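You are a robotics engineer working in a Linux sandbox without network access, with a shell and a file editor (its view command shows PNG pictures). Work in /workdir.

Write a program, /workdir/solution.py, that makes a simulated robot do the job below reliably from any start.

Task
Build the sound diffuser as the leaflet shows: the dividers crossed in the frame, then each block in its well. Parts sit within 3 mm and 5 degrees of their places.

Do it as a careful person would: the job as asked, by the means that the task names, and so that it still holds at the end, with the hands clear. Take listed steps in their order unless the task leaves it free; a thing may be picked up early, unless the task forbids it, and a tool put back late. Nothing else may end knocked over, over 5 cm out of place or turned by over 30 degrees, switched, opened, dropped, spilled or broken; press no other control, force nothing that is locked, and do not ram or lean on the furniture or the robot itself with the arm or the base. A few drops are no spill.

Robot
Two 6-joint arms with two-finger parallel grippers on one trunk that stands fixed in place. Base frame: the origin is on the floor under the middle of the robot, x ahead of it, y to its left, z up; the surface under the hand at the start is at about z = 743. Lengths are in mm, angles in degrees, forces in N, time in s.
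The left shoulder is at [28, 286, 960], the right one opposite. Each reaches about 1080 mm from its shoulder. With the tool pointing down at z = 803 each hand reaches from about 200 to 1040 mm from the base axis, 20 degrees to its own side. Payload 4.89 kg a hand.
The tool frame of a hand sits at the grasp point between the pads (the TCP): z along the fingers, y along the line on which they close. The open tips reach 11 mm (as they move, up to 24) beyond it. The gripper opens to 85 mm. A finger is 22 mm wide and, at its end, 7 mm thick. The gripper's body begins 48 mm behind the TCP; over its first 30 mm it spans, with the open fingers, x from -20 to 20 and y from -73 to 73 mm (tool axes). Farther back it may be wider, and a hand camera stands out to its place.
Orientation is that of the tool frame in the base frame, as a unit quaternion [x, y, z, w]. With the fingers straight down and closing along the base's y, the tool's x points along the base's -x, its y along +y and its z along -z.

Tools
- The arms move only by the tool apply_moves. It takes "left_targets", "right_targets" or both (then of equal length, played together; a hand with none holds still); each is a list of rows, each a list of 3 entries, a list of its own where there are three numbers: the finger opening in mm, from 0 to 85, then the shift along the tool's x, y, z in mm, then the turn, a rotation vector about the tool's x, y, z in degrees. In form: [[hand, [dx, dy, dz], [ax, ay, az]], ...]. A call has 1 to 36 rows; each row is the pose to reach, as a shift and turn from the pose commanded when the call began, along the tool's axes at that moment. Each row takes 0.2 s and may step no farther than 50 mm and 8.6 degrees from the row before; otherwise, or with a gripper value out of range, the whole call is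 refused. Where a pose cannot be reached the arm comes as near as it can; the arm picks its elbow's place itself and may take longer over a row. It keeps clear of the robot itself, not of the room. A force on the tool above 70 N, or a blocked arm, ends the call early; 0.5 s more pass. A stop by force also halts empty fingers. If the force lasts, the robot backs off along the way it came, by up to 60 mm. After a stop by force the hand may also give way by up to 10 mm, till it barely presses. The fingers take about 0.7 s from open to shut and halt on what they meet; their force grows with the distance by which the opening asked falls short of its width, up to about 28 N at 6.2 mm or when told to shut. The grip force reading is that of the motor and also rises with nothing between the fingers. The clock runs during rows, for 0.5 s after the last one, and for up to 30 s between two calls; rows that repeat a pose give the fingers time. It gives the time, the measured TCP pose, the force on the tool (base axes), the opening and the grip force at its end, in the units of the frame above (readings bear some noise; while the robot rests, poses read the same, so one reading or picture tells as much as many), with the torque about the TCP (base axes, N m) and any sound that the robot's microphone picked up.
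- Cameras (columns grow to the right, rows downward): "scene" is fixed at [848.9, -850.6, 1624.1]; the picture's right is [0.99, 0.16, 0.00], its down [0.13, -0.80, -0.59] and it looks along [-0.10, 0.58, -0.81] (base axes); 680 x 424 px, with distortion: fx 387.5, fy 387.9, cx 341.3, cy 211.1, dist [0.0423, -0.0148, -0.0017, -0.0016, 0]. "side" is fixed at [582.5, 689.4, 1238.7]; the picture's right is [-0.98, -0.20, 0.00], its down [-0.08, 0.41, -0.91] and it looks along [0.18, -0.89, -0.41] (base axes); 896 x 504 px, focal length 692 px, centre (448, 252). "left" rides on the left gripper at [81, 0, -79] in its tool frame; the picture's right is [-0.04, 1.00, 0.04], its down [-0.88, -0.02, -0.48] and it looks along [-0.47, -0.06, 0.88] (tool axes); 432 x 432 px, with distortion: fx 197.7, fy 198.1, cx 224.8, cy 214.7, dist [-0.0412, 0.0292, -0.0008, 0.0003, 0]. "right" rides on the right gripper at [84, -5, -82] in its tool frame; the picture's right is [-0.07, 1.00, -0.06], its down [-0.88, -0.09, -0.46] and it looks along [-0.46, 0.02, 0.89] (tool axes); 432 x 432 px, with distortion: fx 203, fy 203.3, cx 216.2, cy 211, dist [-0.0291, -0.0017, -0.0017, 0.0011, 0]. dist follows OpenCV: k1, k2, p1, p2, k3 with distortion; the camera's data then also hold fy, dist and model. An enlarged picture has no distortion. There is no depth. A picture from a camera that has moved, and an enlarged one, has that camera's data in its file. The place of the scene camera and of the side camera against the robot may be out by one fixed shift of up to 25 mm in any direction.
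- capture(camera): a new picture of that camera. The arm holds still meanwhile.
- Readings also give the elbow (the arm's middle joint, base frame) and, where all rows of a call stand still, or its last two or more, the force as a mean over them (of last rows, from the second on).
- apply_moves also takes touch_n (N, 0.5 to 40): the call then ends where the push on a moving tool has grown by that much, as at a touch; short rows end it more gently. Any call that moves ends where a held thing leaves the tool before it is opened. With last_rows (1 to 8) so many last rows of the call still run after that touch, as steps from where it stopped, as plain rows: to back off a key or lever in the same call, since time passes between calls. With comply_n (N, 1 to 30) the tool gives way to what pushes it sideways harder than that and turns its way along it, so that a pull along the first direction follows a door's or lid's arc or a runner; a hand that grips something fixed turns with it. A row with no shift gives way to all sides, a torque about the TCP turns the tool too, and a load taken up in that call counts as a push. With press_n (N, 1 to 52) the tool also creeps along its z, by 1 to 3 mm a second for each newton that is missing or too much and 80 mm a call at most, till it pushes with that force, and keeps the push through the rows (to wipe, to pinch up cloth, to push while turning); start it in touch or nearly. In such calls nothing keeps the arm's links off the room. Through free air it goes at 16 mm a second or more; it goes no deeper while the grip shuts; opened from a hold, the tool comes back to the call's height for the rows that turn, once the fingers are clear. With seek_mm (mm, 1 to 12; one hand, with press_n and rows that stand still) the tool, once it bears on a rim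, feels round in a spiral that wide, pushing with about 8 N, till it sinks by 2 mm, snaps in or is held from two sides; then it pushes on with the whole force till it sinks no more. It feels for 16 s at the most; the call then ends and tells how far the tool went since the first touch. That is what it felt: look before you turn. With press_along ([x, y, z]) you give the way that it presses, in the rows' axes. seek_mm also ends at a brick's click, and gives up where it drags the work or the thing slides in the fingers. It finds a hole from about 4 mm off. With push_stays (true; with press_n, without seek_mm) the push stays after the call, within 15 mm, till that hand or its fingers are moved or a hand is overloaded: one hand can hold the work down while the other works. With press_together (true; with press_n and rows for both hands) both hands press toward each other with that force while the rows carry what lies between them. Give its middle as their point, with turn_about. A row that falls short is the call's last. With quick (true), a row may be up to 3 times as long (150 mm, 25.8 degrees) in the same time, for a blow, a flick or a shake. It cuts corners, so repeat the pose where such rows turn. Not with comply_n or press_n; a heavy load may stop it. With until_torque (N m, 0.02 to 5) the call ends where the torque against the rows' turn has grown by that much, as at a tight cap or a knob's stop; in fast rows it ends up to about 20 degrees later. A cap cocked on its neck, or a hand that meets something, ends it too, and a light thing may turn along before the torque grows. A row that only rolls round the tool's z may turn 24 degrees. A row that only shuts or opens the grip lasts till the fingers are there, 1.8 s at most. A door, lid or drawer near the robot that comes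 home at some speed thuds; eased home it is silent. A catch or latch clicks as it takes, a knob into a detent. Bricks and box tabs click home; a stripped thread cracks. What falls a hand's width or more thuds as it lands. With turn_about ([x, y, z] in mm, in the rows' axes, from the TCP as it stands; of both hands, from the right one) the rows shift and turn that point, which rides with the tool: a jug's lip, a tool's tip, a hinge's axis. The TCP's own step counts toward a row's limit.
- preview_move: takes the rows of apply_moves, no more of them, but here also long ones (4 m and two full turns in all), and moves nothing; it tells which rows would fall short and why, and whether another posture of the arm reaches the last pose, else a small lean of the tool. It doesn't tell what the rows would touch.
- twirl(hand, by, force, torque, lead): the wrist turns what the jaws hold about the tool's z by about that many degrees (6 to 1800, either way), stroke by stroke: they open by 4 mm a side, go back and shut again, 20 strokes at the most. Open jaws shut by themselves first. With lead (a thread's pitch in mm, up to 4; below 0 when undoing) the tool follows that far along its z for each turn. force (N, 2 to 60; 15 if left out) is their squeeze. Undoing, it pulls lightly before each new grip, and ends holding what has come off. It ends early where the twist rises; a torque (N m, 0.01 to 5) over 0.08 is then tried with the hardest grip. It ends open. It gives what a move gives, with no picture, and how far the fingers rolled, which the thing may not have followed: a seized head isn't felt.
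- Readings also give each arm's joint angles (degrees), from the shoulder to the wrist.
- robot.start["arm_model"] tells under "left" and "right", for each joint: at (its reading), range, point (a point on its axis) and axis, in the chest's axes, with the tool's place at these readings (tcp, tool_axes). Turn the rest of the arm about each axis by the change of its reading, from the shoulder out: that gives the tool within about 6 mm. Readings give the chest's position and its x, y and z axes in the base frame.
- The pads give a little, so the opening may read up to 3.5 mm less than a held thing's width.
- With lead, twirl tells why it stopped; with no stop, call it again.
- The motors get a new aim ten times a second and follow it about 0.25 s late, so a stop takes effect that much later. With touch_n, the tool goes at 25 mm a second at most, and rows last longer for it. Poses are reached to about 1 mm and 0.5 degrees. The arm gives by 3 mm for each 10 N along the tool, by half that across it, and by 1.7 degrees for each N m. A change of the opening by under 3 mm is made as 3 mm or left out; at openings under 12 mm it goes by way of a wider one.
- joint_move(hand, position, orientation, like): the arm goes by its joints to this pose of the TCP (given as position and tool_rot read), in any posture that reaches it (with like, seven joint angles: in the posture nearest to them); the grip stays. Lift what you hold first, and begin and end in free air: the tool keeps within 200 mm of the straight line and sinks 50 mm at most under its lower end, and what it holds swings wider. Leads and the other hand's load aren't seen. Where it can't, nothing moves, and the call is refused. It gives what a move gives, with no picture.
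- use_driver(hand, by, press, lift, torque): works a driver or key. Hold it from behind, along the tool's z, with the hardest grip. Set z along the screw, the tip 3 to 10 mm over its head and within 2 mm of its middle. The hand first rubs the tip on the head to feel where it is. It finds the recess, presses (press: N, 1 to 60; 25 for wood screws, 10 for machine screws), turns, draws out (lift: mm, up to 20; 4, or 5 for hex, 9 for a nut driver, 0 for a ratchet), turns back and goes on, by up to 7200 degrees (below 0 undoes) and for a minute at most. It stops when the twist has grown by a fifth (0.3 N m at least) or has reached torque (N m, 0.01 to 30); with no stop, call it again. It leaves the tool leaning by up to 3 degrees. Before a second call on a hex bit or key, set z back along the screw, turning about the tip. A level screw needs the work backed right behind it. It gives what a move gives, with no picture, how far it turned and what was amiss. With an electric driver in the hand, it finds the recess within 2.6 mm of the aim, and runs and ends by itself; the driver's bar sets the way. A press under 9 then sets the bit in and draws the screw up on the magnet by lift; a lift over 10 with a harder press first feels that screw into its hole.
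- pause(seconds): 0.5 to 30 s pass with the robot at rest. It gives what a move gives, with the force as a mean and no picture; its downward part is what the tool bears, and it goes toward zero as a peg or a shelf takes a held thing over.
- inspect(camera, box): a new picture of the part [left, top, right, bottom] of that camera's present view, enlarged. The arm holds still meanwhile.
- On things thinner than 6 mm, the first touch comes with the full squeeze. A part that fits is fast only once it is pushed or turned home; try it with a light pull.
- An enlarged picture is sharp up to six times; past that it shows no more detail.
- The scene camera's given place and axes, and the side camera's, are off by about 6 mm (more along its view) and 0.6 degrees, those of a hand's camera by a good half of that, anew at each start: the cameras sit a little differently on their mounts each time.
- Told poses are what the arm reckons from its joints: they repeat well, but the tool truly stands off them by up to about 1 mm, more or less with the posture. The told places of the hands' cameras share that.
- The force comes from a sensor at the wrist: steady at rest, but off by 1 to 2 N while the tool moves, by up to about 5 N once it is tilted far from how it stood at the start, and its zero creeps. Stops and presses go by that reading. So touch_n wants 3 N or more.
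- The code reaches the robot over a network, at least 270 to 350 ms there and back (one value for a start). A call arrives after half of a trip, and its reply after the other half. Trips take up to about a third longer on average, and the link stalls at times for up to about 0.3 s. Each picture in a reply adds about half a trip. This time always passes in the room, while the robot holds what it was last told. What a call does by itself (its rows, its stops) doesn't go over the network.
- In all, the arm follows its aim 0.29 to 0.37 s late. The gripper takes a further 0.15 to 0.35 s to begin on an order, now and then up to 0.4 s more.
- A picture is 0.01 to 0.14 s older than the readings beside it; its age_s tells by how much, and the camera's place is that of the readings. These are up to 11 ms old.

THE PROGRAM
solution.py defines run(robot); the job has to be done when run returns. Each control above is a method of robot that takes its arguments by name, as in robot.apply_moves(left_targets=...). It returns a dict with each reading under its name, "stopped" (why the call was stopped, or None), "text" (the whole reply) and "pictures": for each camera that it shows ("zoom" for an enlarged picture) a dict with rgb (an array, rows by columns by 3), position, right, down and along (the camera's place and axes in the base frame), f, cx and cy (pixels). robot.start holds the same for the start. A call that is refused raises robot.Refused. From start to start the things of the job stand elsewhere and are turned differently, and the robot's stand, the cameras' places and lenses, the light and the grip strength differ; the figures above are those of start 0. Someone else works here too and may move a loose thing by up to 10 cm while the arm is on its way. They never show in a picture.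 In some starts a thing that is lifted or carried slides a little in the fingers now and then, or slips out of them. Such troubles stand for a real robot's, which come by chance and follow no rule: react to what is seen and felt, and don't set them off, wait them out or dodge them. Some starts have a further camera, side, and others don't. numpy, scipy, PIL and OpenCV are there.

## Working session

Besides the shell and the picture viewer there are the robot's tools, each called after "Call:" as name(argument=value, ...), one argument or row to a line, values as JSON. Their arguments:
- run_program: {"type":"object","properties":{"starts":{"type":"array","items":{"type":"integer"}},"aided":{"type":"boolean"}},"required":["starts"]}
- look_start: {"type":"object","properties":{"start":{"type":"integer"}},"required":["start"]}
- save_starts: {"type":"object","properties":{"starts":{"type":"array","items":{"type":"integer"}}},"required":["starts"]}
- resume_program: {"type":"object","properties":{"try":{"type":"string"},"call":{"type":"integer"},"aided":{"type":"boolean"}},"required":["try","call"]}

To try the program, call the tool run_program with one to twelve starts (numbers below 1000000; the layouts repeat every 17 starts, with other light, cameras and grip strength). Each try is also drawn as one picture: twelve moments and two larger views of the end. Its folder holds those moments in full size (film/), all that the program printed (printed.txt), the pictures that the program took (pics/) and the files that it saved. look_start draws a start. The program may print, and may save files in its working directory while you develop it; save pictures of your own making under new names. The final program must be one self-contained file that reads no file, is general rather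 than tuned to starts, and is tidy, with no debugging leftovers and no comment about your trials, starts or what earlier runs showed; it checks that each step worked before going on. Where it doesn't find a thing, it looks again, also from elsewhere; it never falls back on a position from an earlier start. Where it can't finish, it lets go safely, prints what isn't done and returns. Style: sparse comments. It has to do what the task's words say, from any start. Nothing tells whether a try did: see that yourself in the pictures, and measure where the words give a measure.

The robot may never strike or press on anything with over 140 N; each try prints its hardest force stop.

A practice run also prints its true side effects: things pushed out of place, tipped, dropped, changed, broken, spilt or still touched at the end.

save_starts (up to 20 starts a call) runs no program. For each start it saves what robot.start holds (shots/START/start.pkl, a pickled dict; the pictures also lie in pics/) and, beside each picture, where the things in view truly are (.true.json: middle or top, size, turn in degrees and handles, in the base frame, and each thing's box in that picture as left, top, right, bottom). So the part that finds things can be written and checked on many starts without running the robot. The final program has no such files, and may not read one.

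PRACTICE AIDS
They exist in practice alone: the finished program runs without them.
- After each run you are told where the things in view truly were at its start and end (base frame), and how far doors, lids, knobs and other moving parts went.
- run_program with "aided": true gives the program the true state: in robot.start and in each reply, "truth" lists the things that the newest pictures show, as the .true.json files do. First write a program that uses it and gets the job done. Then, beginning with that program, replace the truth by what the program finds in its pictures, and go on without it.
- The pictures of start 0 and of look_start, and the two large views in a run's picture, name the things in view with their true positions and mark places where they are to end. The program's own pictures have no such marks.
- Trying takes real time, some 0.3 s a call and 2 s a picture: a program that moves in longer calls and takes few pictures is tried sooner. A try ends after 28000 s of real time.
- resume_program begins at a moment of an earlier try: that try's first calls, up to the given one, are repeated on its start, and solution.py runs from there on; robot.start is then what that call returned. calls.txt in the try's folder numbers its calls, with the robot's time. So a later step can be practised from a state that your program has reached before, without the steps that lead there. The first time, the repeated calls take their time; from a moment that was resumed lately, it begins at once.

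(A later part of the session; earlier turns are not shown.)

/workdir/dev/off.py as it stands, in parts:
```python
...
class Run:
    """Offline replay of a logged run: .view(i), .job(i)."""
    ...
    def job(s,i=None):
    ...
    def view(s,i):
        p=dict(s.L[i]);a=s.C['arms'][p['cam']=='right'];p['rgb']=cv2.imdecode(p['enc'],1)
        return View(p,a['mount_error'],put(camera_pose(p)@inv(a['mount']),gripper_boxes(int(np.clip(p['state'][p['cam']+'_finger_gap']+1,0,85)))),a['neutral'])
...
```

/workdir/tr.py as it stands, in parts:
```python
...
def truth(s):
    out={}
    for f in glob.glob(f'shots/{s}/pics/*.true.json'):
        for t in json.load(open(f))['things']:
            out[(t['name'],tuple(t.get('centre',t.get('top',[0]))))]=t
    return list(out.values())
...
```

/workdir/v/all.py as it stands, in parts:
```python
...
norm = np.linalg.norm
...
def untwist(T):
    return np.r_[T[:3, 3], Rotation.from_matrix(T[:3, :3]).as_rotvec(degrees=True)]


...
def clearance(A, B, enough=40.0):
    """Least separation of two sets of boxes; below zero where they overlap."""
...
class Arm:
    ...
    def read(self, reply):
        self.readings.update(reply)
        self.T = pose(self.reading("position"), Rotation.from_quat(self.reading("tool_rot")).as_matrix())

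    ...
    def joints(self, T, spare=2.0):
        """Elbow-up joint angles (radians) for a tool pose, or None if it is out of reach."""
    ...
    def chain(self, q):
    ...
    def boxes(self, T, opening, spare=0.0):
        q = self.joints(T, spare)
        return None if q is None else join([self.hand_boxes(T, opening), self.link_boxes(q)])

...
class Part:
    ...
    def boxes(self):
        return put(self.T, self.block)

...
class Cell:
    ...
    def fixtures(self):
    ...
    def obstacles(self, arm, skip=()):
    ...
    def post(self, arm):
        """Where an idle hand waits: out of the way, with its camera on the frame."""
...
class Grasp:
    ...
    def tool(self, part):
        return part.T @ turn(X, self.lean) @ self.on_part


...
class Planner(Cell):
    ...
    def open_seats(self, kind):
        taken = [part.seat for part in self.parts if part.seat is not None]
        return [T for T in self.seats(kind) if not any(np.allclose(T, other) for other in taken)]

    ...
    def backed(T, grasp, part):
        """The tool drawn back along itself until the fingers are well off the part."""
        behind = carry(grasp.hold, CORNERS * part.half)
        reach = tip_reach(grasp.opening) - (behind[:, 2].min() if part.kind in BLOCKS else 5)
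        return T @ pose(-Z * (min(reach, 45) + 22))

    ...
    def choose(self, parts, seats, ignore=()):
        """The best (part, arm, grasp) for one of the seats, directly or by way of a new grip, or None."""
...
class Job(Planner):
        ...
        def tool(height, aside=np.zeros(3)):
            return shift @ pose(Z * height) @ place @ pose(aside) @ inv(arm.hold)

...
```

```bash
cd /workdir && cat dev/wrap.py dev/off.py dev/ed.py dev/t2.py dev/t6.py dev/t_plan.py tr.py; ls runs | tail -15; nproc; ls shots | head -50 | tr '\n' ' '
```

```text
import pickle as _pk, time as _tm, traceback as _tb
np.set_printoptions(precision=2, suppress=True, linewidth=200)
JOB, LOG, NOTES, STATE, CALLS = [], [], [], {}, [0]
def note(*a):
    NOTES.append("%6.1f c%d p%d " % (STATE.get("t", 0), CALLS[0], len(LOG) - 1) + " ".join(str(round(x, 2)) if isinstance(x, float) else str(x) for x in a))
def snap(c):
    return dict(frame=c.frame, scale=c.scale, leaflet=c.leaflet, rack=c.rack, plan=c.plan, surveyed=c.surveyed,
                parts=[(p.kind, p.T, p.seat, p.holder and p.holder.name) for p in c.parts],
                arms=[dict(mount=a.mount, mount_error=a.mount_error, neutral=a.neutral, hold=a.hold, opening=a.opening) for a in c.arms])
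class Wrap:
    def __init__(s, r):
        s.r, s.start, s.Refused = r, r.start, r.Refused
        s.keep(r.start)
    def keep(s, r):
        STATE.update({k: v for k, v in r.items() if k not in ("pictures", "arm_model", "scene", "left", "right", "side", "zoom")})
        extra = {k: v for k, v in r.items() if not k.startswith(("left", "right", "chest")) and k not in ("pictures", "arm_model", "scene", "side", "zoom", "text", "t", "truth") and v is not None}
        extra.update({k: v for k, v in r.items() if k.startswith(("left ", "right ")) and "joints allow" not in k})
        if extra: note("  !!", str(extra)[:260])
        return r
    def __getattr__(s, n):
        def call(**k):
            CALLS[0] += 1
            return s.keep(getattr(s.r, n)(**k))
        return call
    def inspect(s, camera, box):
        CALLS[0] += 1
        r = s.r.inspect(camera=camera, box=box); p = dict(r["pictures"]["zoom"])
        p["enc"] = cv2.imencode(".jpg", p.pop("rgb"), [cv2.IMWRITE_JPEG_QUALITY, 97, cv2.IMWRITE_JPEG_SAMPLING_FACTOR, cv2.IMWRITE_JPEG_SAMPLING_FACTOR_444])[1]
        p.update(cam=camera, tag="%.0f" % STATE["t"], call=CALLS[0], state=dict(STATE), truth=r.get("truth"), job=snap(JOB[0])); LOG.append(p)
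        return r
_run = run
def run(robot):
    try:
        _run(Wrap(robot))
    except Exception:
        note(_tb.format_exc()); print(_tb.format_exc()[-350:])
    finally:
        open("notes.txt", "w").write("\n".join(NOTES) + "\n")
        _pk.dump(LOG, open("log.pkl", "wb"))
        st = {k: v for k, v in robot.start.items() if k not in ("scene", "left", "right", "side")}
        st["pictures"] = {k: v for k, v in st["pictures"].items() if k in ("left", "right")}
        _pk.dump(dict(snap(JOB[0]), start=st, cols=COLS, trims=TRIMS), open("cell.pkl", "wb"))
        print("cpu %.0f" % _tm.process_time(), "seated", sum(p.seat is not None for p in JOB[0].parts))
import pickle,glob,sys,time
sys.path.insert(0,'/workdir')
_src=''.join(open(f).read() for f in sorted(glob.glob('/workdir/src/*.py')));open('/workdir/v/all.py','w').write(_src)
exec(compile(_src,'/workdir/v/all.py','exec'))
np.set_printoptions(precision=2,suppress=True,linewidth=170)
from tr import truth
note=print
class Run:
    """Offline replay of a logged run: .view(i), .job(i)."""
    def __init__(s,name):
        s.d=sorted(glob.glob(f'/workdir/runs/{name}'))[-1];s.C=pickle.load(open(s.d+'/cell.pkl','rb'));s.L=pickle.load(open(s.d+'/log.pkl','rb'))
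    def job(s,i=None):
        class R: start=s.C['start']
        c=Job(R);J=s.C if i is None else s.L[i]['job']
        for k in('frame','scale','leaflet','rack','plan','surveyed'): setattr(c,k,J[k])
        for a,d in zip(c.arms,J['arms']): a.__dict__.update(d);a.read(s.L[-1 if i is None else i]['state'])
        for k,T,seat,h in J['parts']:
            p=Part(k,T,c.scale);p.seat=seat;c.parts.append(p)
            if h: p.holder=c.arms[h=='right'];p.holder.part=p
        if i is not None: a=c.arms[s.L[i]['cam']=='right'];a.T=camera_pose(s.L[i])@inv(a.mount)
        return c
    def view(s,i):
        p=dict(s.L[i]);a=s.C['arms'][p['cam']=='right'];p['rgb']=cv2.imdecode(p['enc'],1)
        return View(p,a['mount_error'],put(camera_pose(p)@inv(a['mount']),gripper_boxes(int(np.clip(p['state'][p['cam']+'_finger_gap']+1,0,85)))),a['neutral'])
def over(v,items=(),sc=1.,label='',gamma=1.):
    im=cv2.resize(np.uint8(255*(v.rgb[...,::-1]/255)**gamma),None,fx=sc,fy=sc,interpolation=cv2.INTER_CUBIC if sc>1 else cv2.INTER_AREA)
    for (sh,T,oth),col in zip(items,[(0,0,255),(0,255,0),(255,0,255)]*9):
        for u,w in (v.project(carry(T,sh.points[v.visible(sh,T,oth)]))+.5)*sc-.5: cv2.circle(im,(int(u*8),int(w*8)),7,col,-1,16,3)
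    cv2.putText(im,str(label),(4,14),0,0.5,(0,255,255),1);return im
def tile(ims,nc,out='/workdir/v/a.png'):
    ims=list(ims)
    while len(ims)%nc: ims.append(ims[0]*0)
    cv2.imwrite(out,np.vstack([np.hstack(ims[i:i+nc]) for i in range(0,len(ims),nc)]))
import glob
def sub(old,new,n=1):
    hits=[(p,open(p).read()) for p in sorted(glob.glob('/workdir/src/*.py'))]
    hits=[(p,s) for p,s in hits if old in s]
    assert sum(s.count(old) for p,s in hits)==n,(old[:70],[(p,s.count(old)) for p,s in hits])
    for p,s in hits: open(p,'w').write(s.replace(old,new))
def cut(a,b,new):
    """replace from marker a up to (not including) marker b (None: end of file)"""
    hits=[(p,open(p).read()) for p in sorted(glob.glob('/workdir/src/*.py'))]
    hits=[(p,s) for p,s in hits if a in s]
    assert len(hits)==1 and hits[0][1].count(a)==1,(a,[p for p,s in hits])
    p,s=hits[0];i=s.index(a);j=len(s) if b is None else s.index(b,i+1)
    open(p,'w').write(s[:i]+new+s[j:])
exec(open('/workdir/dev/off.py').read())
r=Run(sys.argv[1]);ims=[]
for a in sys.argv[2:]:
    i=int(a);c=r.job(min(i+1,len(r.L)-1));v=r.view(i)
    ims.append(over(v,[],1.45,i))
tile(ims,2)
exec(open('/workdir/dev/off.py').read())
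for s in (5,7,9,13,14):
    c=Run(f'011_start{s}').job();a=c.arms[s!=9]
    for b in c.arms: b.aim=b.T
    if s==14:
        p,a,g=c.choose([p for p in c.parts if p.kind=='medium' and p.seat is None],c.open_seats('medium'));G=c.backed(g.tool(p),g,p)
    else: G=c.post(a)
    O=c.obstacles(a)
    print(s,a.T[:3,3],G[:3,3],np.degrees(a.joints(a.T,0.01)),np.degrees(a.joints(G,0.01)),c.room(a,a.T,O),c.room(a,G,O,spare=0.01),c.route(a,G,O) is None)
    for h in (0,130,230,360):
        st=[c.raised(a,T,c.table+h) for T in (a.T,G)]
        if any(T is None for T in st): print('  none');continue
        q0,q1=(a.joints(T,0.3) for T in st);print('  ',[int(c.room(a,a.chain(q)[0],O,spare=0.001)) for q in np.linspace(q0,q1,14)],[int(c.room(a,between(st[1],G,u),O,spare=0.001)) for u in (.2,.5,.8)])
exec(open('/workdir/dev/off.py').read())
for d in sorted(glob.glob('runs/007*')):
    C=pickle.load(open(d+'/cell.pkl','rb'));s=int(d.split('start')[-1])
    if len(sys.argv)>1 and str(s) not in sys.argv: continue
    class R: start=C['start']
    c=Job(R);c.frame,c.scale,c.surveyed=C['frame'],C['scale'],True
    c.plan={w:{'t':'tall','s':'short','m':'medium','.':None}[k] for w,k in zip(product(range(4),repeat=2),'tsm..mtsst.mm.st')}
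    c.leaflet=put(c.ground@pose((190 if s!=5 else 133,0,0))@turn(Y,-60),slab((0,320),(-110,250),(-6,0)))
    c.parts=[Part(t['name'].split()[0],pose(t['centre'])@turn(Z,t['yaw']),c.scale) for t in truth(s)]
    out=[];t0=time.time()
    for kind in SIZES:
        for _ in range(9):
            ps=[p for p in c.parts if p.kind==kind and p.seat is None];seats=c.open_seats(kind)
            if not ps:break
            r=c.choose(ps,seats)
            if r is None: out.append(f'FAIL {kind} {ps[0].T[:2,3]}');ps[0].seat=ps[0].T=seats[0];continue
            p,a,g=r;tl=lambda g:round(np.degrees(np.arcsin(g.hold[0,2])))
            o=f'{kind[0]}{a.name[0].upper()}{tl(g)}'+(f'/{g.lean}' if g.lean else '')
            w=c.seating(a,p,g.hold,seats,c.obstacles(a,[c.other(a),p]),0)
            if w is None and kind in BLOCKS: p.T=c.spare_place(a,p,g.hold);out.append(o+'v');continue
            if w is None:
                T,g=c.meeting(a,p,g.hold,seats);a=c.other(a);w=c.seating(a,p,g.hold,seats,c.obstacles(a,[c.other(a),p]),0);o+=f'>{tl(g)}'
            p.seat,p.T=w[1:];out.append(o)
    print(s,*out,'%.0fs'%(time.time()-t0))
import json,glob,numpy as np
def truth(s):
    out={}
    for f in glob.glob(f'shots/{s}/pics/*.true.json'):
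        for t in json.load(open(f))['things']:
            out[(t['name'],tuple(t.get('centre',t.get('top',[0]))))]=t
    return list(out.values())
if __name__=='__main__':
  for s in range(17):
    T=truth(s)
    names={}
    for t in T: names.setdefault(t['name'],[]).append(t)
    print(s,{n:(len(v),v[0]['size'],v[0]['foot_top_z']) for n,v in names.items()})
    d=np.array([t['centre'] for t in T if 'divider' in t['name']])
    b=np.array([t['centre'] for t in T if 'block' in t['name']])
    print('   div',d[d[:,0].argmin()],d[d[:,0].argmax()],[t['yaw'] for t in T if 'divider' in t['name']][:2],'blk',b.min(0),b.max(0))
010_start2
010_start3
010_start5
011_start1
011_start10
011_start11
011_start12
011_start13
011_start14
011_start15
011_start5
011_start6
011_start7
011_start8
011_start9
2
0 1 10 11 12 13 14 15 16 17 18 19 2 20 21 22 23 24 25 26 27 28 29 3 30 31 32 33 34 35 4 5 51 6 7 8 9 
```

View /workdir/start0/pics/000_scene.png

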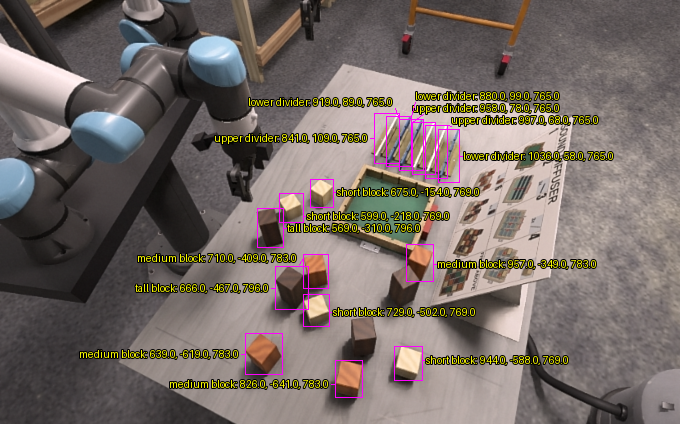

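```bash
cd /workdir && python3 dev/t6.py 2>&1 | tail -30; cat runs/011_start6/notes.txt | tail -8 | cut -c1-260; cat runs/011_start15/notes.txt | sed -n '60,110p' | cut -c1-170
```

```text
5 [ 839.1  -66.9 1038.1] [ 450.1 -420.  1060. ] [15.4  59.8  14.47 -0.04 -0.11 60.79] [-43.88 -22.34 123.7   11.43  34.28 109.75] 40.0 40.0 True
   [40, 40, 40, 40, 21, 3, 40, 9, 23, 40, 40, 40, 40, 40] [40, 40, 40]
   [40, 40, 40, 40, 21, 3, 40, 9, 23, 40, 40, 40, 40, 40] [40, 40, 40]
   [40, 40, 40, 40, 21, 3, 40, 9, 23, 40, 40, 40, 40, 40] [40, 40, 40]
   [40, 40, 40, 40, 28, 29, 40, 20, 40, 40, 40, 40, 40, 40] [40, 40, 40]
7 [ 830.8 -106.7 1029. ] [ 450.  -420.  1060.1] [12.81 51.23 32.23 -0.06  0.15 59.62] [-42.5  -23.34 124.21   7.91  32.35 104.56] 40.0 40.0 True
   [40, 40, 40, 40, 40, 26, 38, 40, 38, 40, 40, 40, 40, 40] [40, 40, 40]
   [40, 40, 40, 40, 40, 26, 38, 40, 38, 40, 40, 40, 40, 40] [40, 40, 40]
   [40, 40, 40, 40, 40, 26, 38, 40, 38, 40, 40, 40, 40, 40] [40, 40, 40]
   [40, 40, 40, 40, 40, 22, 26, 40, 34, 40, 40, 40, 40, 40] [40, 40, 40]
9 [ 814.3   56.6 1041.5] [ 449.9  219.8 1060. ] [-16.52  53.08  26.93  -0.15   0.06 -60.98] [  6.14 -23.35 129.87 -16.95 -26.11 -55.3 ] 40.0 40.0 True
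   [40, 40, 40, 40, 40, 40, 40, 26, 12, 0, 31, 40, 40, 40] [40, 40, 40]
   [40, 40, 40, 40, 40, 40, 40, 26, 12, 0, 31, 40, 40, 40] [40, 40, 40]
   [40, 40, 40, 40, 40, 40, 40, 26, 12, 0, 31, 40, 40, 40] [40, 40, 40]
   [40, 40, 40, 40, 40, 40, 40, 27, 12, 0, 28, 40, 40, 40] [40, 40, 40]
13 [ 449.5 -419.8 1060.3] [ 450.1 -419.9 1060. ] [-44.01 -25.11 126.01   6.86  34.35 101.9 ] [-43.84 -24.95 125.94   6.74  34.2  101.87] 39.06215313251977 38.450830519761325 False
   [39, 39, 38, 38, 38, 38, 38, 38, 38, 38, 38, 38, 38, 38] [38, 38, 38]
   [39, 39, 38, 38, 38, 38, 38, 38, 38, 38, 38, 38, 38, 38] [38, 38, 38]
   [39, 39, 38, 38, 38, 38, 38, 38, 38, 38, 38, 38, 38, 38] [38, 38, 38]
   [39, 39, 38, 38, 38, 38, 38, 38, 38, 38, 38, 38, 38, 38] [38, 38, 38]
14 [ 450.  -420.1 1060. ] [1046.17 -381.6   849.66] [-41.95 -25.48 126.06   3.41  31.56  96.58] [ -9.34  72.28  25.74 -19.99  15.33  36.  ] 40.0 27.605369560485258 True
   [40, 40, 40, 40, 36, 4, 2, -24, -68, -60, -46, -26, -1, 27] [27, 27, 27]
   [40, 40, 40, 40, 36, 5, 3, -23, -67, -59, -45, -26, -1, 27] [27, 27, 27]
   [40, 40, 40, 40, 30, 1, 0, -31, -71, -62, -47, -27, -2, 27] [27, 27, 27]
   [40, 40, 40, 40, 40, 25, 27, 15, -29, -42, -30, -12, 9, 35] [33, 31, 29]
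 308.3 c150 p67  frame right 0.89 [ 0.35  0.74 -0.46 -0.    0.01 -0.06]
 308.3 c150 p67  placed 0.91 [ 0.02 -0.01  0.29 -0.42 -0.07 -0.04]
 312.9 c152 p68 pick lower left [815.1  320.44 768.4 ] share 0.96 moved [-0.11 -0.01  0.58  0.   -0.    0.03] lean 0 cost 0.0
 318.4 c154 p68  down None [-0.26  0.18 -0.28  0.   -0.   -0.2 ] [-0.2  0.4  0.1] [ -4.6  47.4   0.   75.4 122.8  90.  -83.9]
 321.9 c156 p68  shut 5.1 20.1 [-0.29  0.4   0.28] [-0.06 -0.03 -0.01] [-0.28  0.28 -0.38  0.   -0.   -0.04]
 323.7 c157 p68   !! {'stopped': 'stopped in row 5 (left hand): the held thing left the tool; the commanded pose is now the measured one', 'stopped in row 5 (left hand)': 'the held thing left the tool; the commanded pose is now the measured one'}
 323.7 c157 p68  lifted stopped in row 5 (left hand): the held thing left the tool; the commanded pose is now the measured one 0.0 [-0.2  0.3 -0.1] [-0.06 -0.05 -0.01]
 323.7 c157 p68 TROUBLE a lower part slipped from the fingers
 236.0 c125 p55  hold2 0.74 [-0.23  0.05  1.49 -0.11  0.94  0.11] gap 5.1
 236.0 c125 p55   off [ 0.56 -0.22 42.14  0.24  0.96 -0.07] [-0.1  0.3 -0.7]
 239.7 c127 p56  frame left 0.81 [ 0.25 -0.2   0.53 -0.    0.    0.01]
 239.7 c128 p57  frame right 0.96 [ 1.25 -0.53  0.88  0.    0.01 -0.01]
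 239.7 c129 p58  hold2 0.81 [ 0.01  0.04  0.27 -0.06 -0.09 -0.03] gap 5.1
 239.7 c129 p58   off [ 0.8  -0.32 37.68 -0.13 -0.25 -0.04] [ 0.   0.5 -0.5]
 247.5 c132 p59  frame right 0.86 [ 1.11 -0.66  1.05  0.01  0.01  0.  ]
 247.5 c133 p60  hold2 0.72 [ 1.11 -0.06 -1.02  0.05  0.04  0.04] gap 5.1
 247.5 c133 p60   off [-0.43 -0.4   0.55 -0.17 -0.04 -0.08] [-0.5  0.4  0.5]
 252.7 c136 p61  frame right 0.93 [ 1.49 -0.3   0.56 -0.01  0.01  0.  ]
 252.7 c137 p62  hold2 0.76 [-0.96 -0.01 -0.11 -0.02 -0.06 -0.  ] gap 5.1
 252.7 c137 p62   off [ 0.91 -0.25  0.55 -0.21 -0.03 -0.09] [-0.3 -2.3  1.6]
 257.6 c140 p63  frame right 0.89 [ 1.13 -0.6   0.96  0.01  0.02  0.02]
 257.6 c141 p64  hold2 0.82 [-0.06 -0.    0.16  0.01  0.11  0.04] gap 5.1
 257.6 c141 p64   off [-0.16 -0.46  0.14 -0.19 -0.08 -0.11] [-0.8  0.6  2.4]
 262.3 c145 p66  frame right 0.89 [ 1.05 -0.65  1.07  0.01  0.01  0.01]
 262.3 c145 p66  placed 0.78 [ 0.02 -0.41 -0.03 -0.24 -0.01  0.  ]
 266.7 c147 p67 pick upper left [772.1  322.27 752.77] share 0.89 moved [-0.12 -0.34  0.61 -0.   -0.   -0.11] lean 0 cost 0.0
 271.7 c149 p67  down None [-0.52  0.09 -0.08 -0.08  0.24 -0.03] [-0.4  0.4 -0.2] [ -1.   45.2   0.   82.6 127.6  89.8  90.8]
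 275.2 c151 p67  shut 5.1 18.5 [-0.66  0.21  0.11] [-0.03 -0.09  0.01] [-0.52  0.09 -0.18 -0.08  0.24 -0.03]
 277.2 c152 p67  lifted None 5.1 [-0.1 -0.1 -0.6] [ 0.02 -0.02 -0.02]
 277.2 c153 p68  hold1 0.89 [ 0.48 -0.21  0.25 -0.06 -0.48  0.  ] gap 5.1
 282.1 c155 p69  frame left 0.95 [-0.05 -0.19  0.58 -0.    0.   -0.01]
 282.1 c156 p70  frame right 0.86 [ 1.34 -0.35  0.71  0.    0.01 -0.01]
 282.1 c157 p71  hold2 0.80 [-0.02  0.03  1.15 -0.04  0.21  0.  ] gap 5.1
 282.1 c157 p71   off [ 0.52  0.24 42.83  0.05  0.1   0.22] [ 0.1  0.  -0.2]
 285.5 c159 p72  frame left 0.94 [-0.02 -0.33  0.45 -0.   -0.    0.  ]
 285.5 c160 p73  frame right 0.88 [ 1.25 -0.44  0.82  0.01  0.01 -0.01]
 285.5 c161 p74  hold2 0.82 [-0.02 -0.02 -0.03 -0.04  0.06  0.03] gap 5.1
 285.5 c161 p74   off [ 0.53  0.17 37.39  0.1   0.15  0.19] [-0.6  0.1 -0.3]
 292.1 c163 p74   !! {'stopped': "stopped in row 13 (left hand): the force on the tool changed by as much as was asked; the commanded pose now lies on the row's line, as 
 292.1 c164 p75  frame right 0.81 [ 1.27 -0.5   0.72  0.    0.01 -0.03]
 292.1 c165 p76  hold2 0.81 [ 0.45 -0.03 -0.33 -0.14 -4.25 -0.01] gap 5.1
 292.1 c165 p76   off [-0.09 -0.36 14.11  0.27 -4.33  0.19] [-1.7 -0.2 -1.2]
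 292.1 c165 p76  BLOCKED 1 21.82
 297.6 c167 p76   !! {'stopped': "stopped in row 9 (left hand): the force on the tool changed by as much as was asked; the commanded pose now lies on the row's line, as f
 297.6 c168 p77  frame right 0.92 [ 1.16 -0.53  0.8   0.01  0.01 -0.02]
 297.6 c169 p78  hold2 0.87 [ 0.35 -0.02  0.15 -0.03 -4.2  -0.03] gap 5.1
 297.6 c169 p78   off [-0.14  0.08 12.07 -0.13 -4.77  0.25] [-0.3 -0.1 -3.5]
 297.6 c169 p78  BLOCKED 2 20.55
 302.9 c171 p78   !! {'stopped': "stopped in row 8 (left hand): the force on the tool changed by as much as was asked; the commanded pose now lies on the row's line, as f
 302.9 c172 p79  frame right 0.76 [ 1.83 -0.24  0.23 -0.02  0.02 -0.05]
 302.9 c173 p80  hold2 0.89 [ 0.48  0.02 -0.79  0.01 -2.61  0.04] gap 5.1
 302.9 c173 p80   off [ 0.4   0.18 15.58 -0.12 -2.51  0.16] [-0.9  0.2 -1.3]
 311.7 c176 p81  frame right 0.91 [ 1.66 -0.27  0.36 -0.01  0.01 -0.  ]
 311.7 c177 p82  hold2 0.92 [ 0.04 -0.03  0.44  0.    0.11  0.05] gap 5.1
 311.7 c177 p82   off [0.69 0.26 0.7  0.06 0.05 0.03] [-1.5  0.5  2.8]
 316.4 c181 p84  frame right 0.81 [ 1.75 -0.24  0.32 -0.01  0.02 -0.03]
 316.4 c181 p84  placed 0.68 [-0.52  0.82 -0.44  0.83  0.16  0.04]
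 321.8 c183 p85 pick upper left [810.32 323.19 751.4 ] share 0.75 moved [ 0.27 -0.57 -0.29 -0.    0.   -0.34] lean 0 cost 0.0
 326.7 c185 p85  down None [ 0.02 -0.58  0.06 -0.24  0.08 -0.24] [ 0.1  0.7 -0.1] [ -1.   49.8   0.   73.9 123.5  89.9  90.9]
```

```bash
cd /workdir && cat > dev/t6.py <<'E'
exec(open('/workdir/dev/off.py').read())
for s in (5,7,9,14):
    c=Run(f'011_start{s}').job();a=c.arms[s!=9]
    for b in c.arms: b.aim=b.T
    if s==14:
        p,a,g=c.choose([p for p in c.parts if p.kind=='medium' and p.seat is None],c.open_seats('medium'));G=c.backed(g.tool(p),g,p)
    else: G=c.post(a)
    O=c.obstacles(a)
    print(s,untwist(c.frame),len(c.fixtures()),len(O))
    q0,q1=(a.joints(T,0.3) for T in (a.T,G))
    for q in np.linspace(q0,q1,24):
        T=a.chain(q)[0];B=a.boxes(T,85,0.001)
        M=np.array([[clearance(B[i:i+1],O[j:j+1]) for j in range(len(O))] for i in range(len(B))])
        if M.min()<30: print('  ',T[:3,3],int(M.min()),np.unravel_index(M.argmin(),M.shape),len(B))
E
python3 dev/t6.py; tail -3 runs/011_start13/notes.txt | cut -c1-200
python3 - <<'E'
import cv2,numpy as np
ims=[cv2.imread(f'/workdir/shots/{s}/pics/000_scene.png') for s in range(17)]
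import glob
print(glob.glob('/workdir/shots/5/pics/*'))
E
```

```text
5 [781.39 211.91 784.89   0.     0.    12.1 ] 10 28
   [ 784.21 -275.7  1116.36] 23 (np.int64(15), np.int64(8)) 17
   [ 767.35 -300.12 1123.27] 1 (np.int64(15), np.int64(8)) 17
   [ 748.81 -322.65 1128.92] 7 (np.int64(15), np.int64(8)) 17
   [ 685.53 -377.77 1137.92] 15 (np.int64(13), np.int64(8)) 17
   [ 662.72 -391.77 1138.14] 0 (np.int64(13), np.int64(8)) 17
   [ 639.48 -403.53 1136.92] 20 (np.int64(13), np.int64(8)) 17
7 [783.03 151.39 768.4    0.     0.     7.7 ] 10 28
   [ 720.03 -332.93 1111.1 ] 23 (np.int64(15), np.int64(8)) 17
   [ 700.72 -350.39 1115.16] 22 (np.int64(15), np.int64(8)) 17
9 [ 784.84 -226.67  785.41    0.      0.      4.11] 10 28
   [ 647.25  185.71 1130.57] 20 (np.int64(15), np.int64(9)) 17
   [ 628.32  192.29 1129.27] 13 (np.int64(15), np.int64(9)) 17
   [ 608.95  198.19 1126.68] 6 (np.int64(15), np.int64(9)) 17
   [ 589.24  203.39 1122.8 ] 0 (np.int64(15), np.int64(9)) 17
   [ 569.28  207.87 1117.63] 13 (np.int64(15), np.int64(9)) 17
14 [809.38  72.07 770.57   0.     0.     4.11] 12 47
   [ 670.14 -502.4  1105.76] 11 (np.int64(13), np.int64(10)) 17
   [ 701.17 -506.66 1101.53] 4 (np.int64(13), np.int64(10)) 17
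   [ 732.3  -509.19 1095.12] 2 (np.int64(13), np.int64(10)) 17
   [ 763.31 -509.94 1086.58] 3 (np.int64(13), np.int64(10)) 17
   [ 793.97 -508.85 1075.97] -13 (np.int64(15), np.int64(10)) 17
   [ 824.06 -505.89 1063.35] -42 (np.int64(15), np.int64(10)) 17
   [ 853.34 -501.06 1048.81] -68 (np.int64(15), np.int64(10)) 17
   [ 881.59 -494.38 1032.43] -64 (np.int64(15), np.int64(10)) 17
   [ 908.59 -485.86 1014.33] -59 (np.int64(15), np.int64(10)) 17
   [ 934.13 -475.57  994.6 ] -52 (np.int64(15), np.int64(10)) 17
   [ 958.01 -463.57  973.38] -43 (np.int64(15), np.int64(10)) 17
   [ 980.03 -449.96  950.8 ] -32 (np.int64(15), np.int64(10)) 17
   [1000.01 -434.83  926.98] -19 (np.int64(15), np.int64(10)) 17
   [1017.79 -418.3   902.09] -5 (np.int64(15), np.int64(10)) 17
   [1033.22 -400.51  876.26] 10 (np.int64(15), np.int64(10)) 17
   [1046.17 -381.6   849.66] 27 (np.int64(15), np.int64(10)) 17
  28.9 c15 p4 cal left 0.95
  37.0 c18 p5 cal left 0.95
  55.9 c27 p9 TROUBLE the right arm has no free way
['/workdir/shots/5/pics/000_scene.png', '/workdir/shots/5/pics/000_left.json', '/workdir/shots/5/pics/000_left.png', '/workdir/shots/5/pics/000_side.true.json', '/workdir/shots/5/pics/000_scene.json', '/workdir/shots/5/pics/000_scene.true.json', '/workdir/shots/5/pics/000_right.true.json', '/workdir/shots/5/pics/000_right.png', '/workdir/shots/5/pics/000_left.true.json', '/workdir/shots/5/pics/000_side.json', '/workdir/shots/5/pics/000_right.json', '/workdir/shots/5/pics/000_side.png']
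```

```bash
cd /workdir && python3 - <<'E'
import cv2,numpy as np,os
ims=[]
for s in range(36):
    f=f'/workdir/shots/{s}/pics/000_side.png'
    if os.path.exists(f):
        im=cv2.resize(cv2.imread(f),(448,252),interpolation=cv2.INTER_AREA);cv2.putText(im,str(s),(4,16),0,.6,(0,255,255),2);ims.append(im)
print(len(ims))
ims=ims[:12]
cv2.imwrite('v/a.png',np.vstack([np.hstack(ims[i:i+3]) for i in range(0,len(ims),3)]))
E
```

```text
36
```

View /workdir/v/a.png

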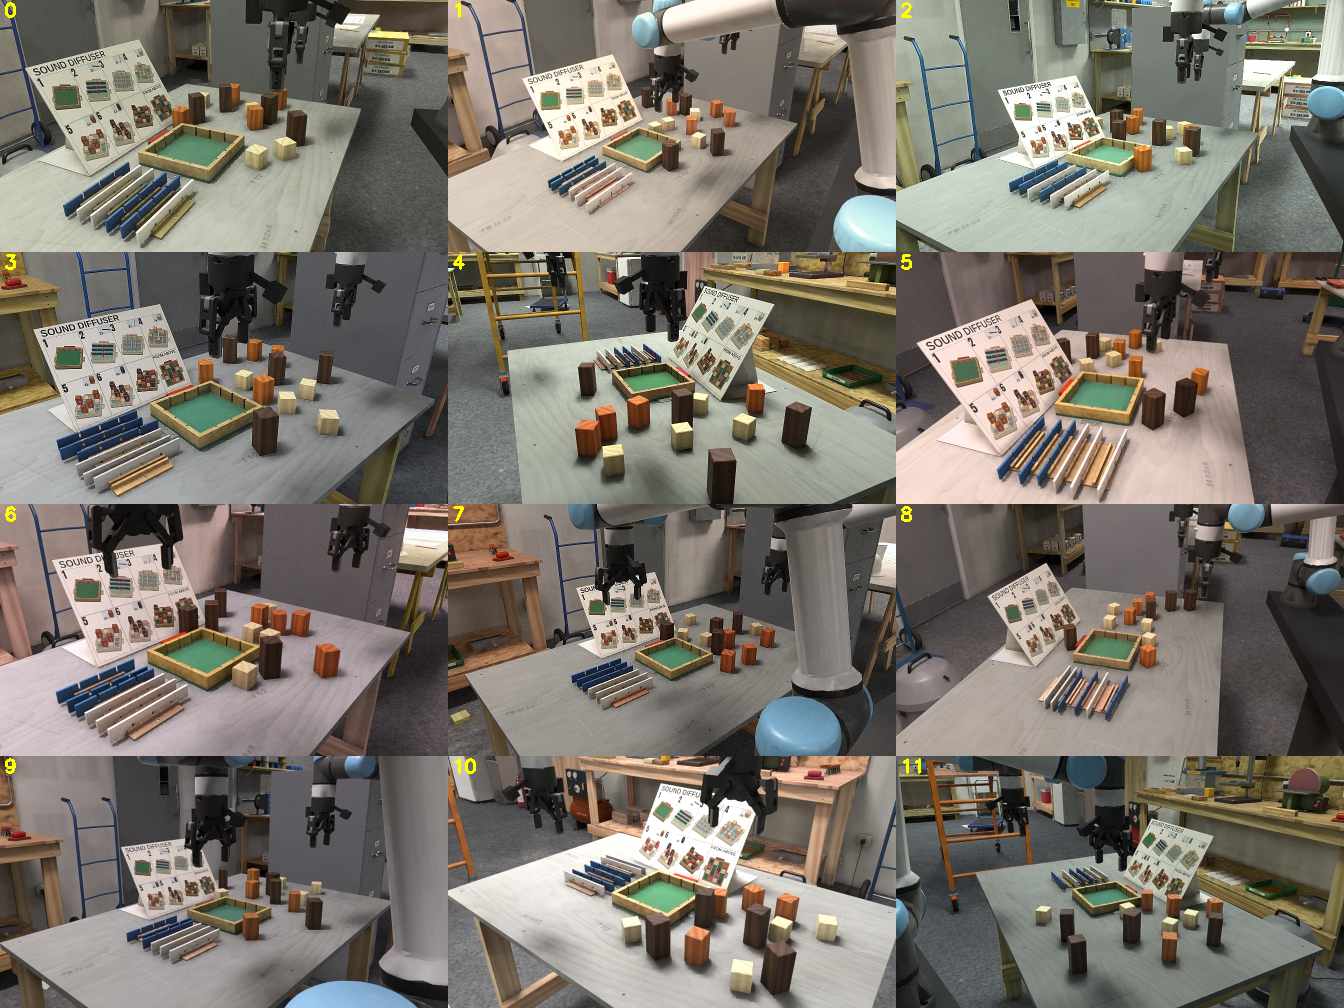

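```bash
cd /workdir && python3 - <<'E'
exec(open('/workdir/dev/off.py').read())
print(cv2.__version__,hasattr(cv2,'createLineSegmentDetector'))
names=set()
for s in range(36): names|={t['name'] for t in truth(s)}
print(names, truth(0)[0])
for run in ('011_start8','011_start14'):
    r=Run(run);print(r.view(30).rgb.shape)
    s=int(run.split('start')[1]);P0=np.array([t['centre'] for t in truth(s)]);seen=[]
    for i,l in enumerate(r.L):
        for t in l['truth'] or []:
            c=np.array(t['centre'])
            if 'block' in t['name'] and norm(P0-c,axis=1).min()>10 and abs(t['foot_top_z'][0]-(r.C['frame'][2,3]-38*r.C['scale']))<3 and not any(norm(c-x)<3 for x in seen):
                seen.append(c);print(run,i,l['tag'],t['name'],c,l['state']['left_position'],l['state']['right_position'])
E
grep -n -B3 relocate runs/011_start8/notes.txt | cut -c1-170;grep -n -B3 relocate runs/011_start14/notes.txt | cut -c1-170; grep -c pick runs/011_start8/notes.txt; grep -n "pick" runs/011_start8/notes.txt | cut -c1-90
```

```text
4.12.0 True
{'upper divider', 'medium block', 'lower divider', 'short block', 'tall block'} {'name': 'upper divider', 'centre': [841.0, 109.0, 765.0], 'size': [212.0, 5.0, 32.0], 'yaw': -105.0, 'tilt': 0, 'foot_top_z': [749.0, 781.0], 'box': [180, 234, 264, 260]}
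(432, 432, 3)
011_start8 131 454 short block [ 958. -204.  769.] [450.2, 260.0, 1059.5] [891.2, -253.1, 834.8]
(432, 432, 3)
011_start14 171 601 medium block [ 844. -276.  769.] [449.7, 260.3, 1059.5] [850.7, -332.1, 847.5]
178- 443.6 c274 p130  frame right 1.00 [-0.38 -0.54  0.15  0.03 -0.   -0.07]
179- 443.6 c274 p130  placed 0.74 [ 0.02  0.4   0.66  0.03 -0.07 -0.12]
180- 453.8 c277 p131 pick short right [ 890.83 -253.56  769.35] share 0.16 moved [ 2.7  -7.05  0.04 -0.    0.   -7.18] lean 0.0 cost 10.15
181: 465.8 c283 p134 relocate [0.79 0.26 0.32]
231- 591.1 c354 p170  frame right 0.88 [-0.25  0.12  0.3   0.01 -0.01 -0.04]
232- 591.1 c354 p170  placed 0.85 [ 0.52 -0.03  0.21 -0.11 -0.01 -0.04]
233- 600.9 c357 p171 pick medium right [ 850.52 -333.01  769.07] share 0.15 moved [ 4.46  4.61 -0.04  0.    0.   12.62] lean 0.0 cost 0.0
234: 612.5 c363 p174 relocate [0.76 0.22 0.18]
19
15: 127.7 c55 p21 pick lower left [760.81 370.59 765.44] share 0.94 moved [-0.25  0.5   0.
54: 196.3 c107 p47 pick lower left [856.55 364.25 764.4 ] share 0.92 moved [-0.64  0.37  1
72: 234.9 c132 p59 pick lower left [906.64 365.31 764.66] share 0.89 moved [-0.3   0.    0
90: 269.7 c156 p71 pick upper left [820.35 367.51 765.43] share 0.89 moved [-0.14 -0.05 -0
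108: 306.3 c180 p83 pick upper left [928.51 356.81 765.52] share 0.82 moved [ 1.8   0.14  
126: 342.4 c204 p95 pick upper left [952.69 349.41 765.77] share 0.80 moved [ 0.96  0.22  
144: 379.3 c228 p107 pick short left [702.56  16.11 769.1 ] share 0.99 moved [-0.23  0.16 
162: 414.2 c252 p119 pick short left [ 724.62 -112.78  769.2 ] share 0.98 moved [ 0.17 -0.
180: 453.8 c277 p131 pick short right [ 890.83 -253.56  769.35] share 0.16 moved [ 2.7  -7
182: 469.8 c285 p135 pick short right [ 884.73 -117.89  769.25] share 0.98 moved [-0.95  0
200: 504.4 c309 p147 pick short right [ 957.2  -204.29  770.23] share 0.97 moved [-0.2  -0
218: 544.6 c334 p159 pick medium left [692.49 153.13 780.83] share 0.98 moved [ 0.52  0.08
236: 583.5 c359 p171 pick medium right [ 737.86 -365.99  780.42] share 0.97 moved [-0.57 -
254: 619.1 c383 p183 pick medium right [ 803.61 -165.4   780.64] share 1.00 moved [-0.58  
272: 656.6 c407 p195 pick medium right [ 784.99 -271.48  781.53] share 0.90 moved [ 0.14 -
290: 692.4 c431 p207 pick tall right [ 719.83 -231.02  792.52] share 0.98 moved [-0.38 -0.
308: 728.1 c455 p219 pick tall right [ 547.74 -366.96  794.02] share 0.92 moved [ 0.1   0.
326: 766.7 c479 p231 pick tall right [ 636.69 -345.69  793.6 ] share 0.87 moved [-0.04  0.
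344: 809.8 c504 p243 pick tall left [994.21  86.95 792.81] share 0.80 moved [ 0.14 -0.61 -
```

```bash
cd /workdir && sed -n '110,400p' runs/011_start15/notes.txt | grep -E "off|BLOCKED|placed|pick|TROU" | cut -c1-120 | head -44; python3 - <<'E'
exec(open('/workdir/dev/off.py').read())
r=Run('011_start15');print(r.C['frame'][2,3])
for i in (110,115,120,125,130):
    if i<len(r.L): print(i,[(t['name'][0],t['foot_top_z'],t['tilt']) for t in r.L[i]['truth'] if 'divider' in t['name']])
E
```

```text
 337.1 c193 p89   off [ 0.15  0.45 42.   -0.06  0.14 -0.06] [-0.3 -0.1 -0.2]
 340.5 c197 p92   off [ 0.29  0.31 36.34 -0.    0.04 -0.18] [-0.5  0.  -0.5]
 348.3 c201 p94   off [-0.42 -0.59  0.68  0.01  0.16 -0.1 ] [-0.8  1.1  3. ]
 353.0 c205 p96  placed 0.75 [-0.28  0.35  0.03  1.41  0.16  0.06]
 358.3 c207 p97 pick upper left [926.11 326.95 750.57] share 0.70 moved [ 0.23 -0.17  0.53 -0.   -0.    0.02] lean 0 cos
 374.0 c217 p101   off [ 0.44 -0.26 44.27  0.11 -0.58 -0.17] [ 0.4  0.7 -0.2]
 377.4 c221 p104   off [ 0.24  0.41 37.47  0.09 -0.21 -0.2 ] [-0.3 -0.3 -0.4]
 385.2 c225 p106   off [-0.5  -0.25  1.22  0.17  1.17 -0.14] [-1.2  0.5  2.3]
 385.2 c225 p106  BLOCKED 1 3.3
 390.2 c229 p108   off [-0.46 -0.37  1.55 -0.14  1.13 -0.1 ] [-0.4 -0.5  0.2]
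 390.2 c229 p108  BLOCKED 2 3.55
 394.4 c233 p110   off [-0.37 -0.38  4.5  -0.08  0.22 -0.05] [-1.8  0.3 -1.6]
 402.5 c237 p112   off [ 0.02 -0.31  1.13 -0.03  1.24 -0.08] [-1.9  0.3  4.2]
 402.5 c237 p112  BLOCKED 3 3.32
 407.5 c241 p114   off [-1.33  0.2   1.42 -0.41  1.16  0.05] [-1.6  0.   1.1]
 407.5 c241 p114  BLOCKED 4 3.49
 411.8 c245 p116   off [-0.04 -0.53  3.71 -0.09  0.91  0.13] [-3.7  0.3 -0.9]
 411.8 c245 p116  BLOCKED 5 5.33
 416.2 c249 p118   off [-0.4  -0.08  5.85 -0.56  0.65  0.11] [-2.5  0.4 -2.1]
 423.8 c253 p120   off [-0.27 -0.3   4.37 -0.58 -0.33  0.1 ] [-1.3  0.4 -1.2]
 423.8 c253 p120  BLOCKED 6 4.98
 428.5 c257 p122   off [-0.48 -0.86  1.37 -0.43  0.88  0.08] [-0.8  0.6 -0.5]
 428.5 c257 p122  BLOCKED 7 2.95
 432.8 c261 p124   off [ 0.14 -0.48  4.82 -0.1   0.61  0.07] [-0.9  1.3 -1.1]
 432.8 c261 p124  BLOCKED 8 5.9
 437.8 c265 p126   off [-0.16  0.11  1.38 -0.65  1.18  0.09] [-0.9 -0.1  0.6]
 445.6 c269 p128   off [-1.56  0.07  1.81 -0.7   1.55  0.08] [-1.   0.1  6.7]
 445.6 c269 p128  BLOCKED 9 4.59
 449.9 c273 p130   off [-1.23 -0.71  2.92 -0.4   0.6   0.1 ] [-4.1  2.4 -1.3]
 449.9 c273 p130  BLOCKED 10 4.0
 454.7 c277 p132   off [-1.33 -0.58  3.39 -0.29  0.55  0.1 ] [-1.6  0.4 -0.4]
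 454.7 c277 p132  BLOCKED 11 4.37
 459.6 c281 p134   off [-1.61 -0.65  2.67 -0.34  1.15  0.11] [ 0.5  0.1 -1.3]
 467.4 c285 p136   off [-0.07 -0.46  1.61 -0.27  1.4   0.11] [0.6 0.8 6.7]
 467.4 c285 p136  BLOCKED 12 4.09
 472.2 c289 p138   off [-1.62 -0.71  1.22  0.09  1.16  0.09] [0.2 2.8 0.4]
 472.2 c289 p138  BLOCKED 13 3.27
 477.0 c293 p140   off [-1.8   0.1   1.7  -0.47  1.18  0.11] [-1.2  0.5  0.5]
 477.0 c293 p140  BLOCKED 14 3.82
 481.8 c297 p142   off [-1.61 -0.38  1.24 -0.22  1.26  0.13] [-0.6  0.6  0. ]
 489.4 c301 p144   off [-1.36 -0.29  1.48 -0.25  1.47  0.14] [-1.   0.5  6.2]
 489.4 c301 p144  BLOCKED 15 4.09
 494.0 c305 p146   off [-0.33 -0.47  3.46 -0.26  0.65  0.13] [-1.5  0.2 -0.3]
 494.0 c305 p146  BLOCKED 16 4.63
768.7529173571274
110 [('u', [739.0, 770.0], 0), ('u', [741.0, 775.0], 1), ('u', [739.0, 770.0], 0), ('l', [739.0, 770.0], 0), ('l', [739.0, 770.0], 0), ('l', [739.0, 770.0], 0)]
115 [('u', [739.0, 770.0], 0), ('u', [741.0, 773.0], 0), ('u', [739.0, 770.0], 0), ('l', [739.0, 770.0], 0), ('l', [739.0, 770.0], 0), ('l', [739.0, 770.0], 0)]
120 [('u', [739.0, 770.0], 0), ('u', [739.0, 775.0], 2), ('u', [739.0, 770.0], 0), ('l', [739.0, 770.0], 0), ('l', [739.0, 770.0], 0), ('l', [739.0, 770.0], 0)]
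125 [('u', [739.0, 770.0], 0), ('u', [739.0, 770.0], 1), ('u', [739.0, 770.0], 0), ('l', [739.0, 770.0], 0), ('l', [739.0, 770.0], 0), ('l', [739.0, 770.0], 0)]
130 [('u', [739.0, 770.0], 0), ('u', [740.0, 772.0], 1), ('u', [739.0, 770.0], 0), ('l', [739.0, 770.0], 0), ('l', [739.0, 770.0], 0), ('l', [739.0, 770.0], 0)]
```

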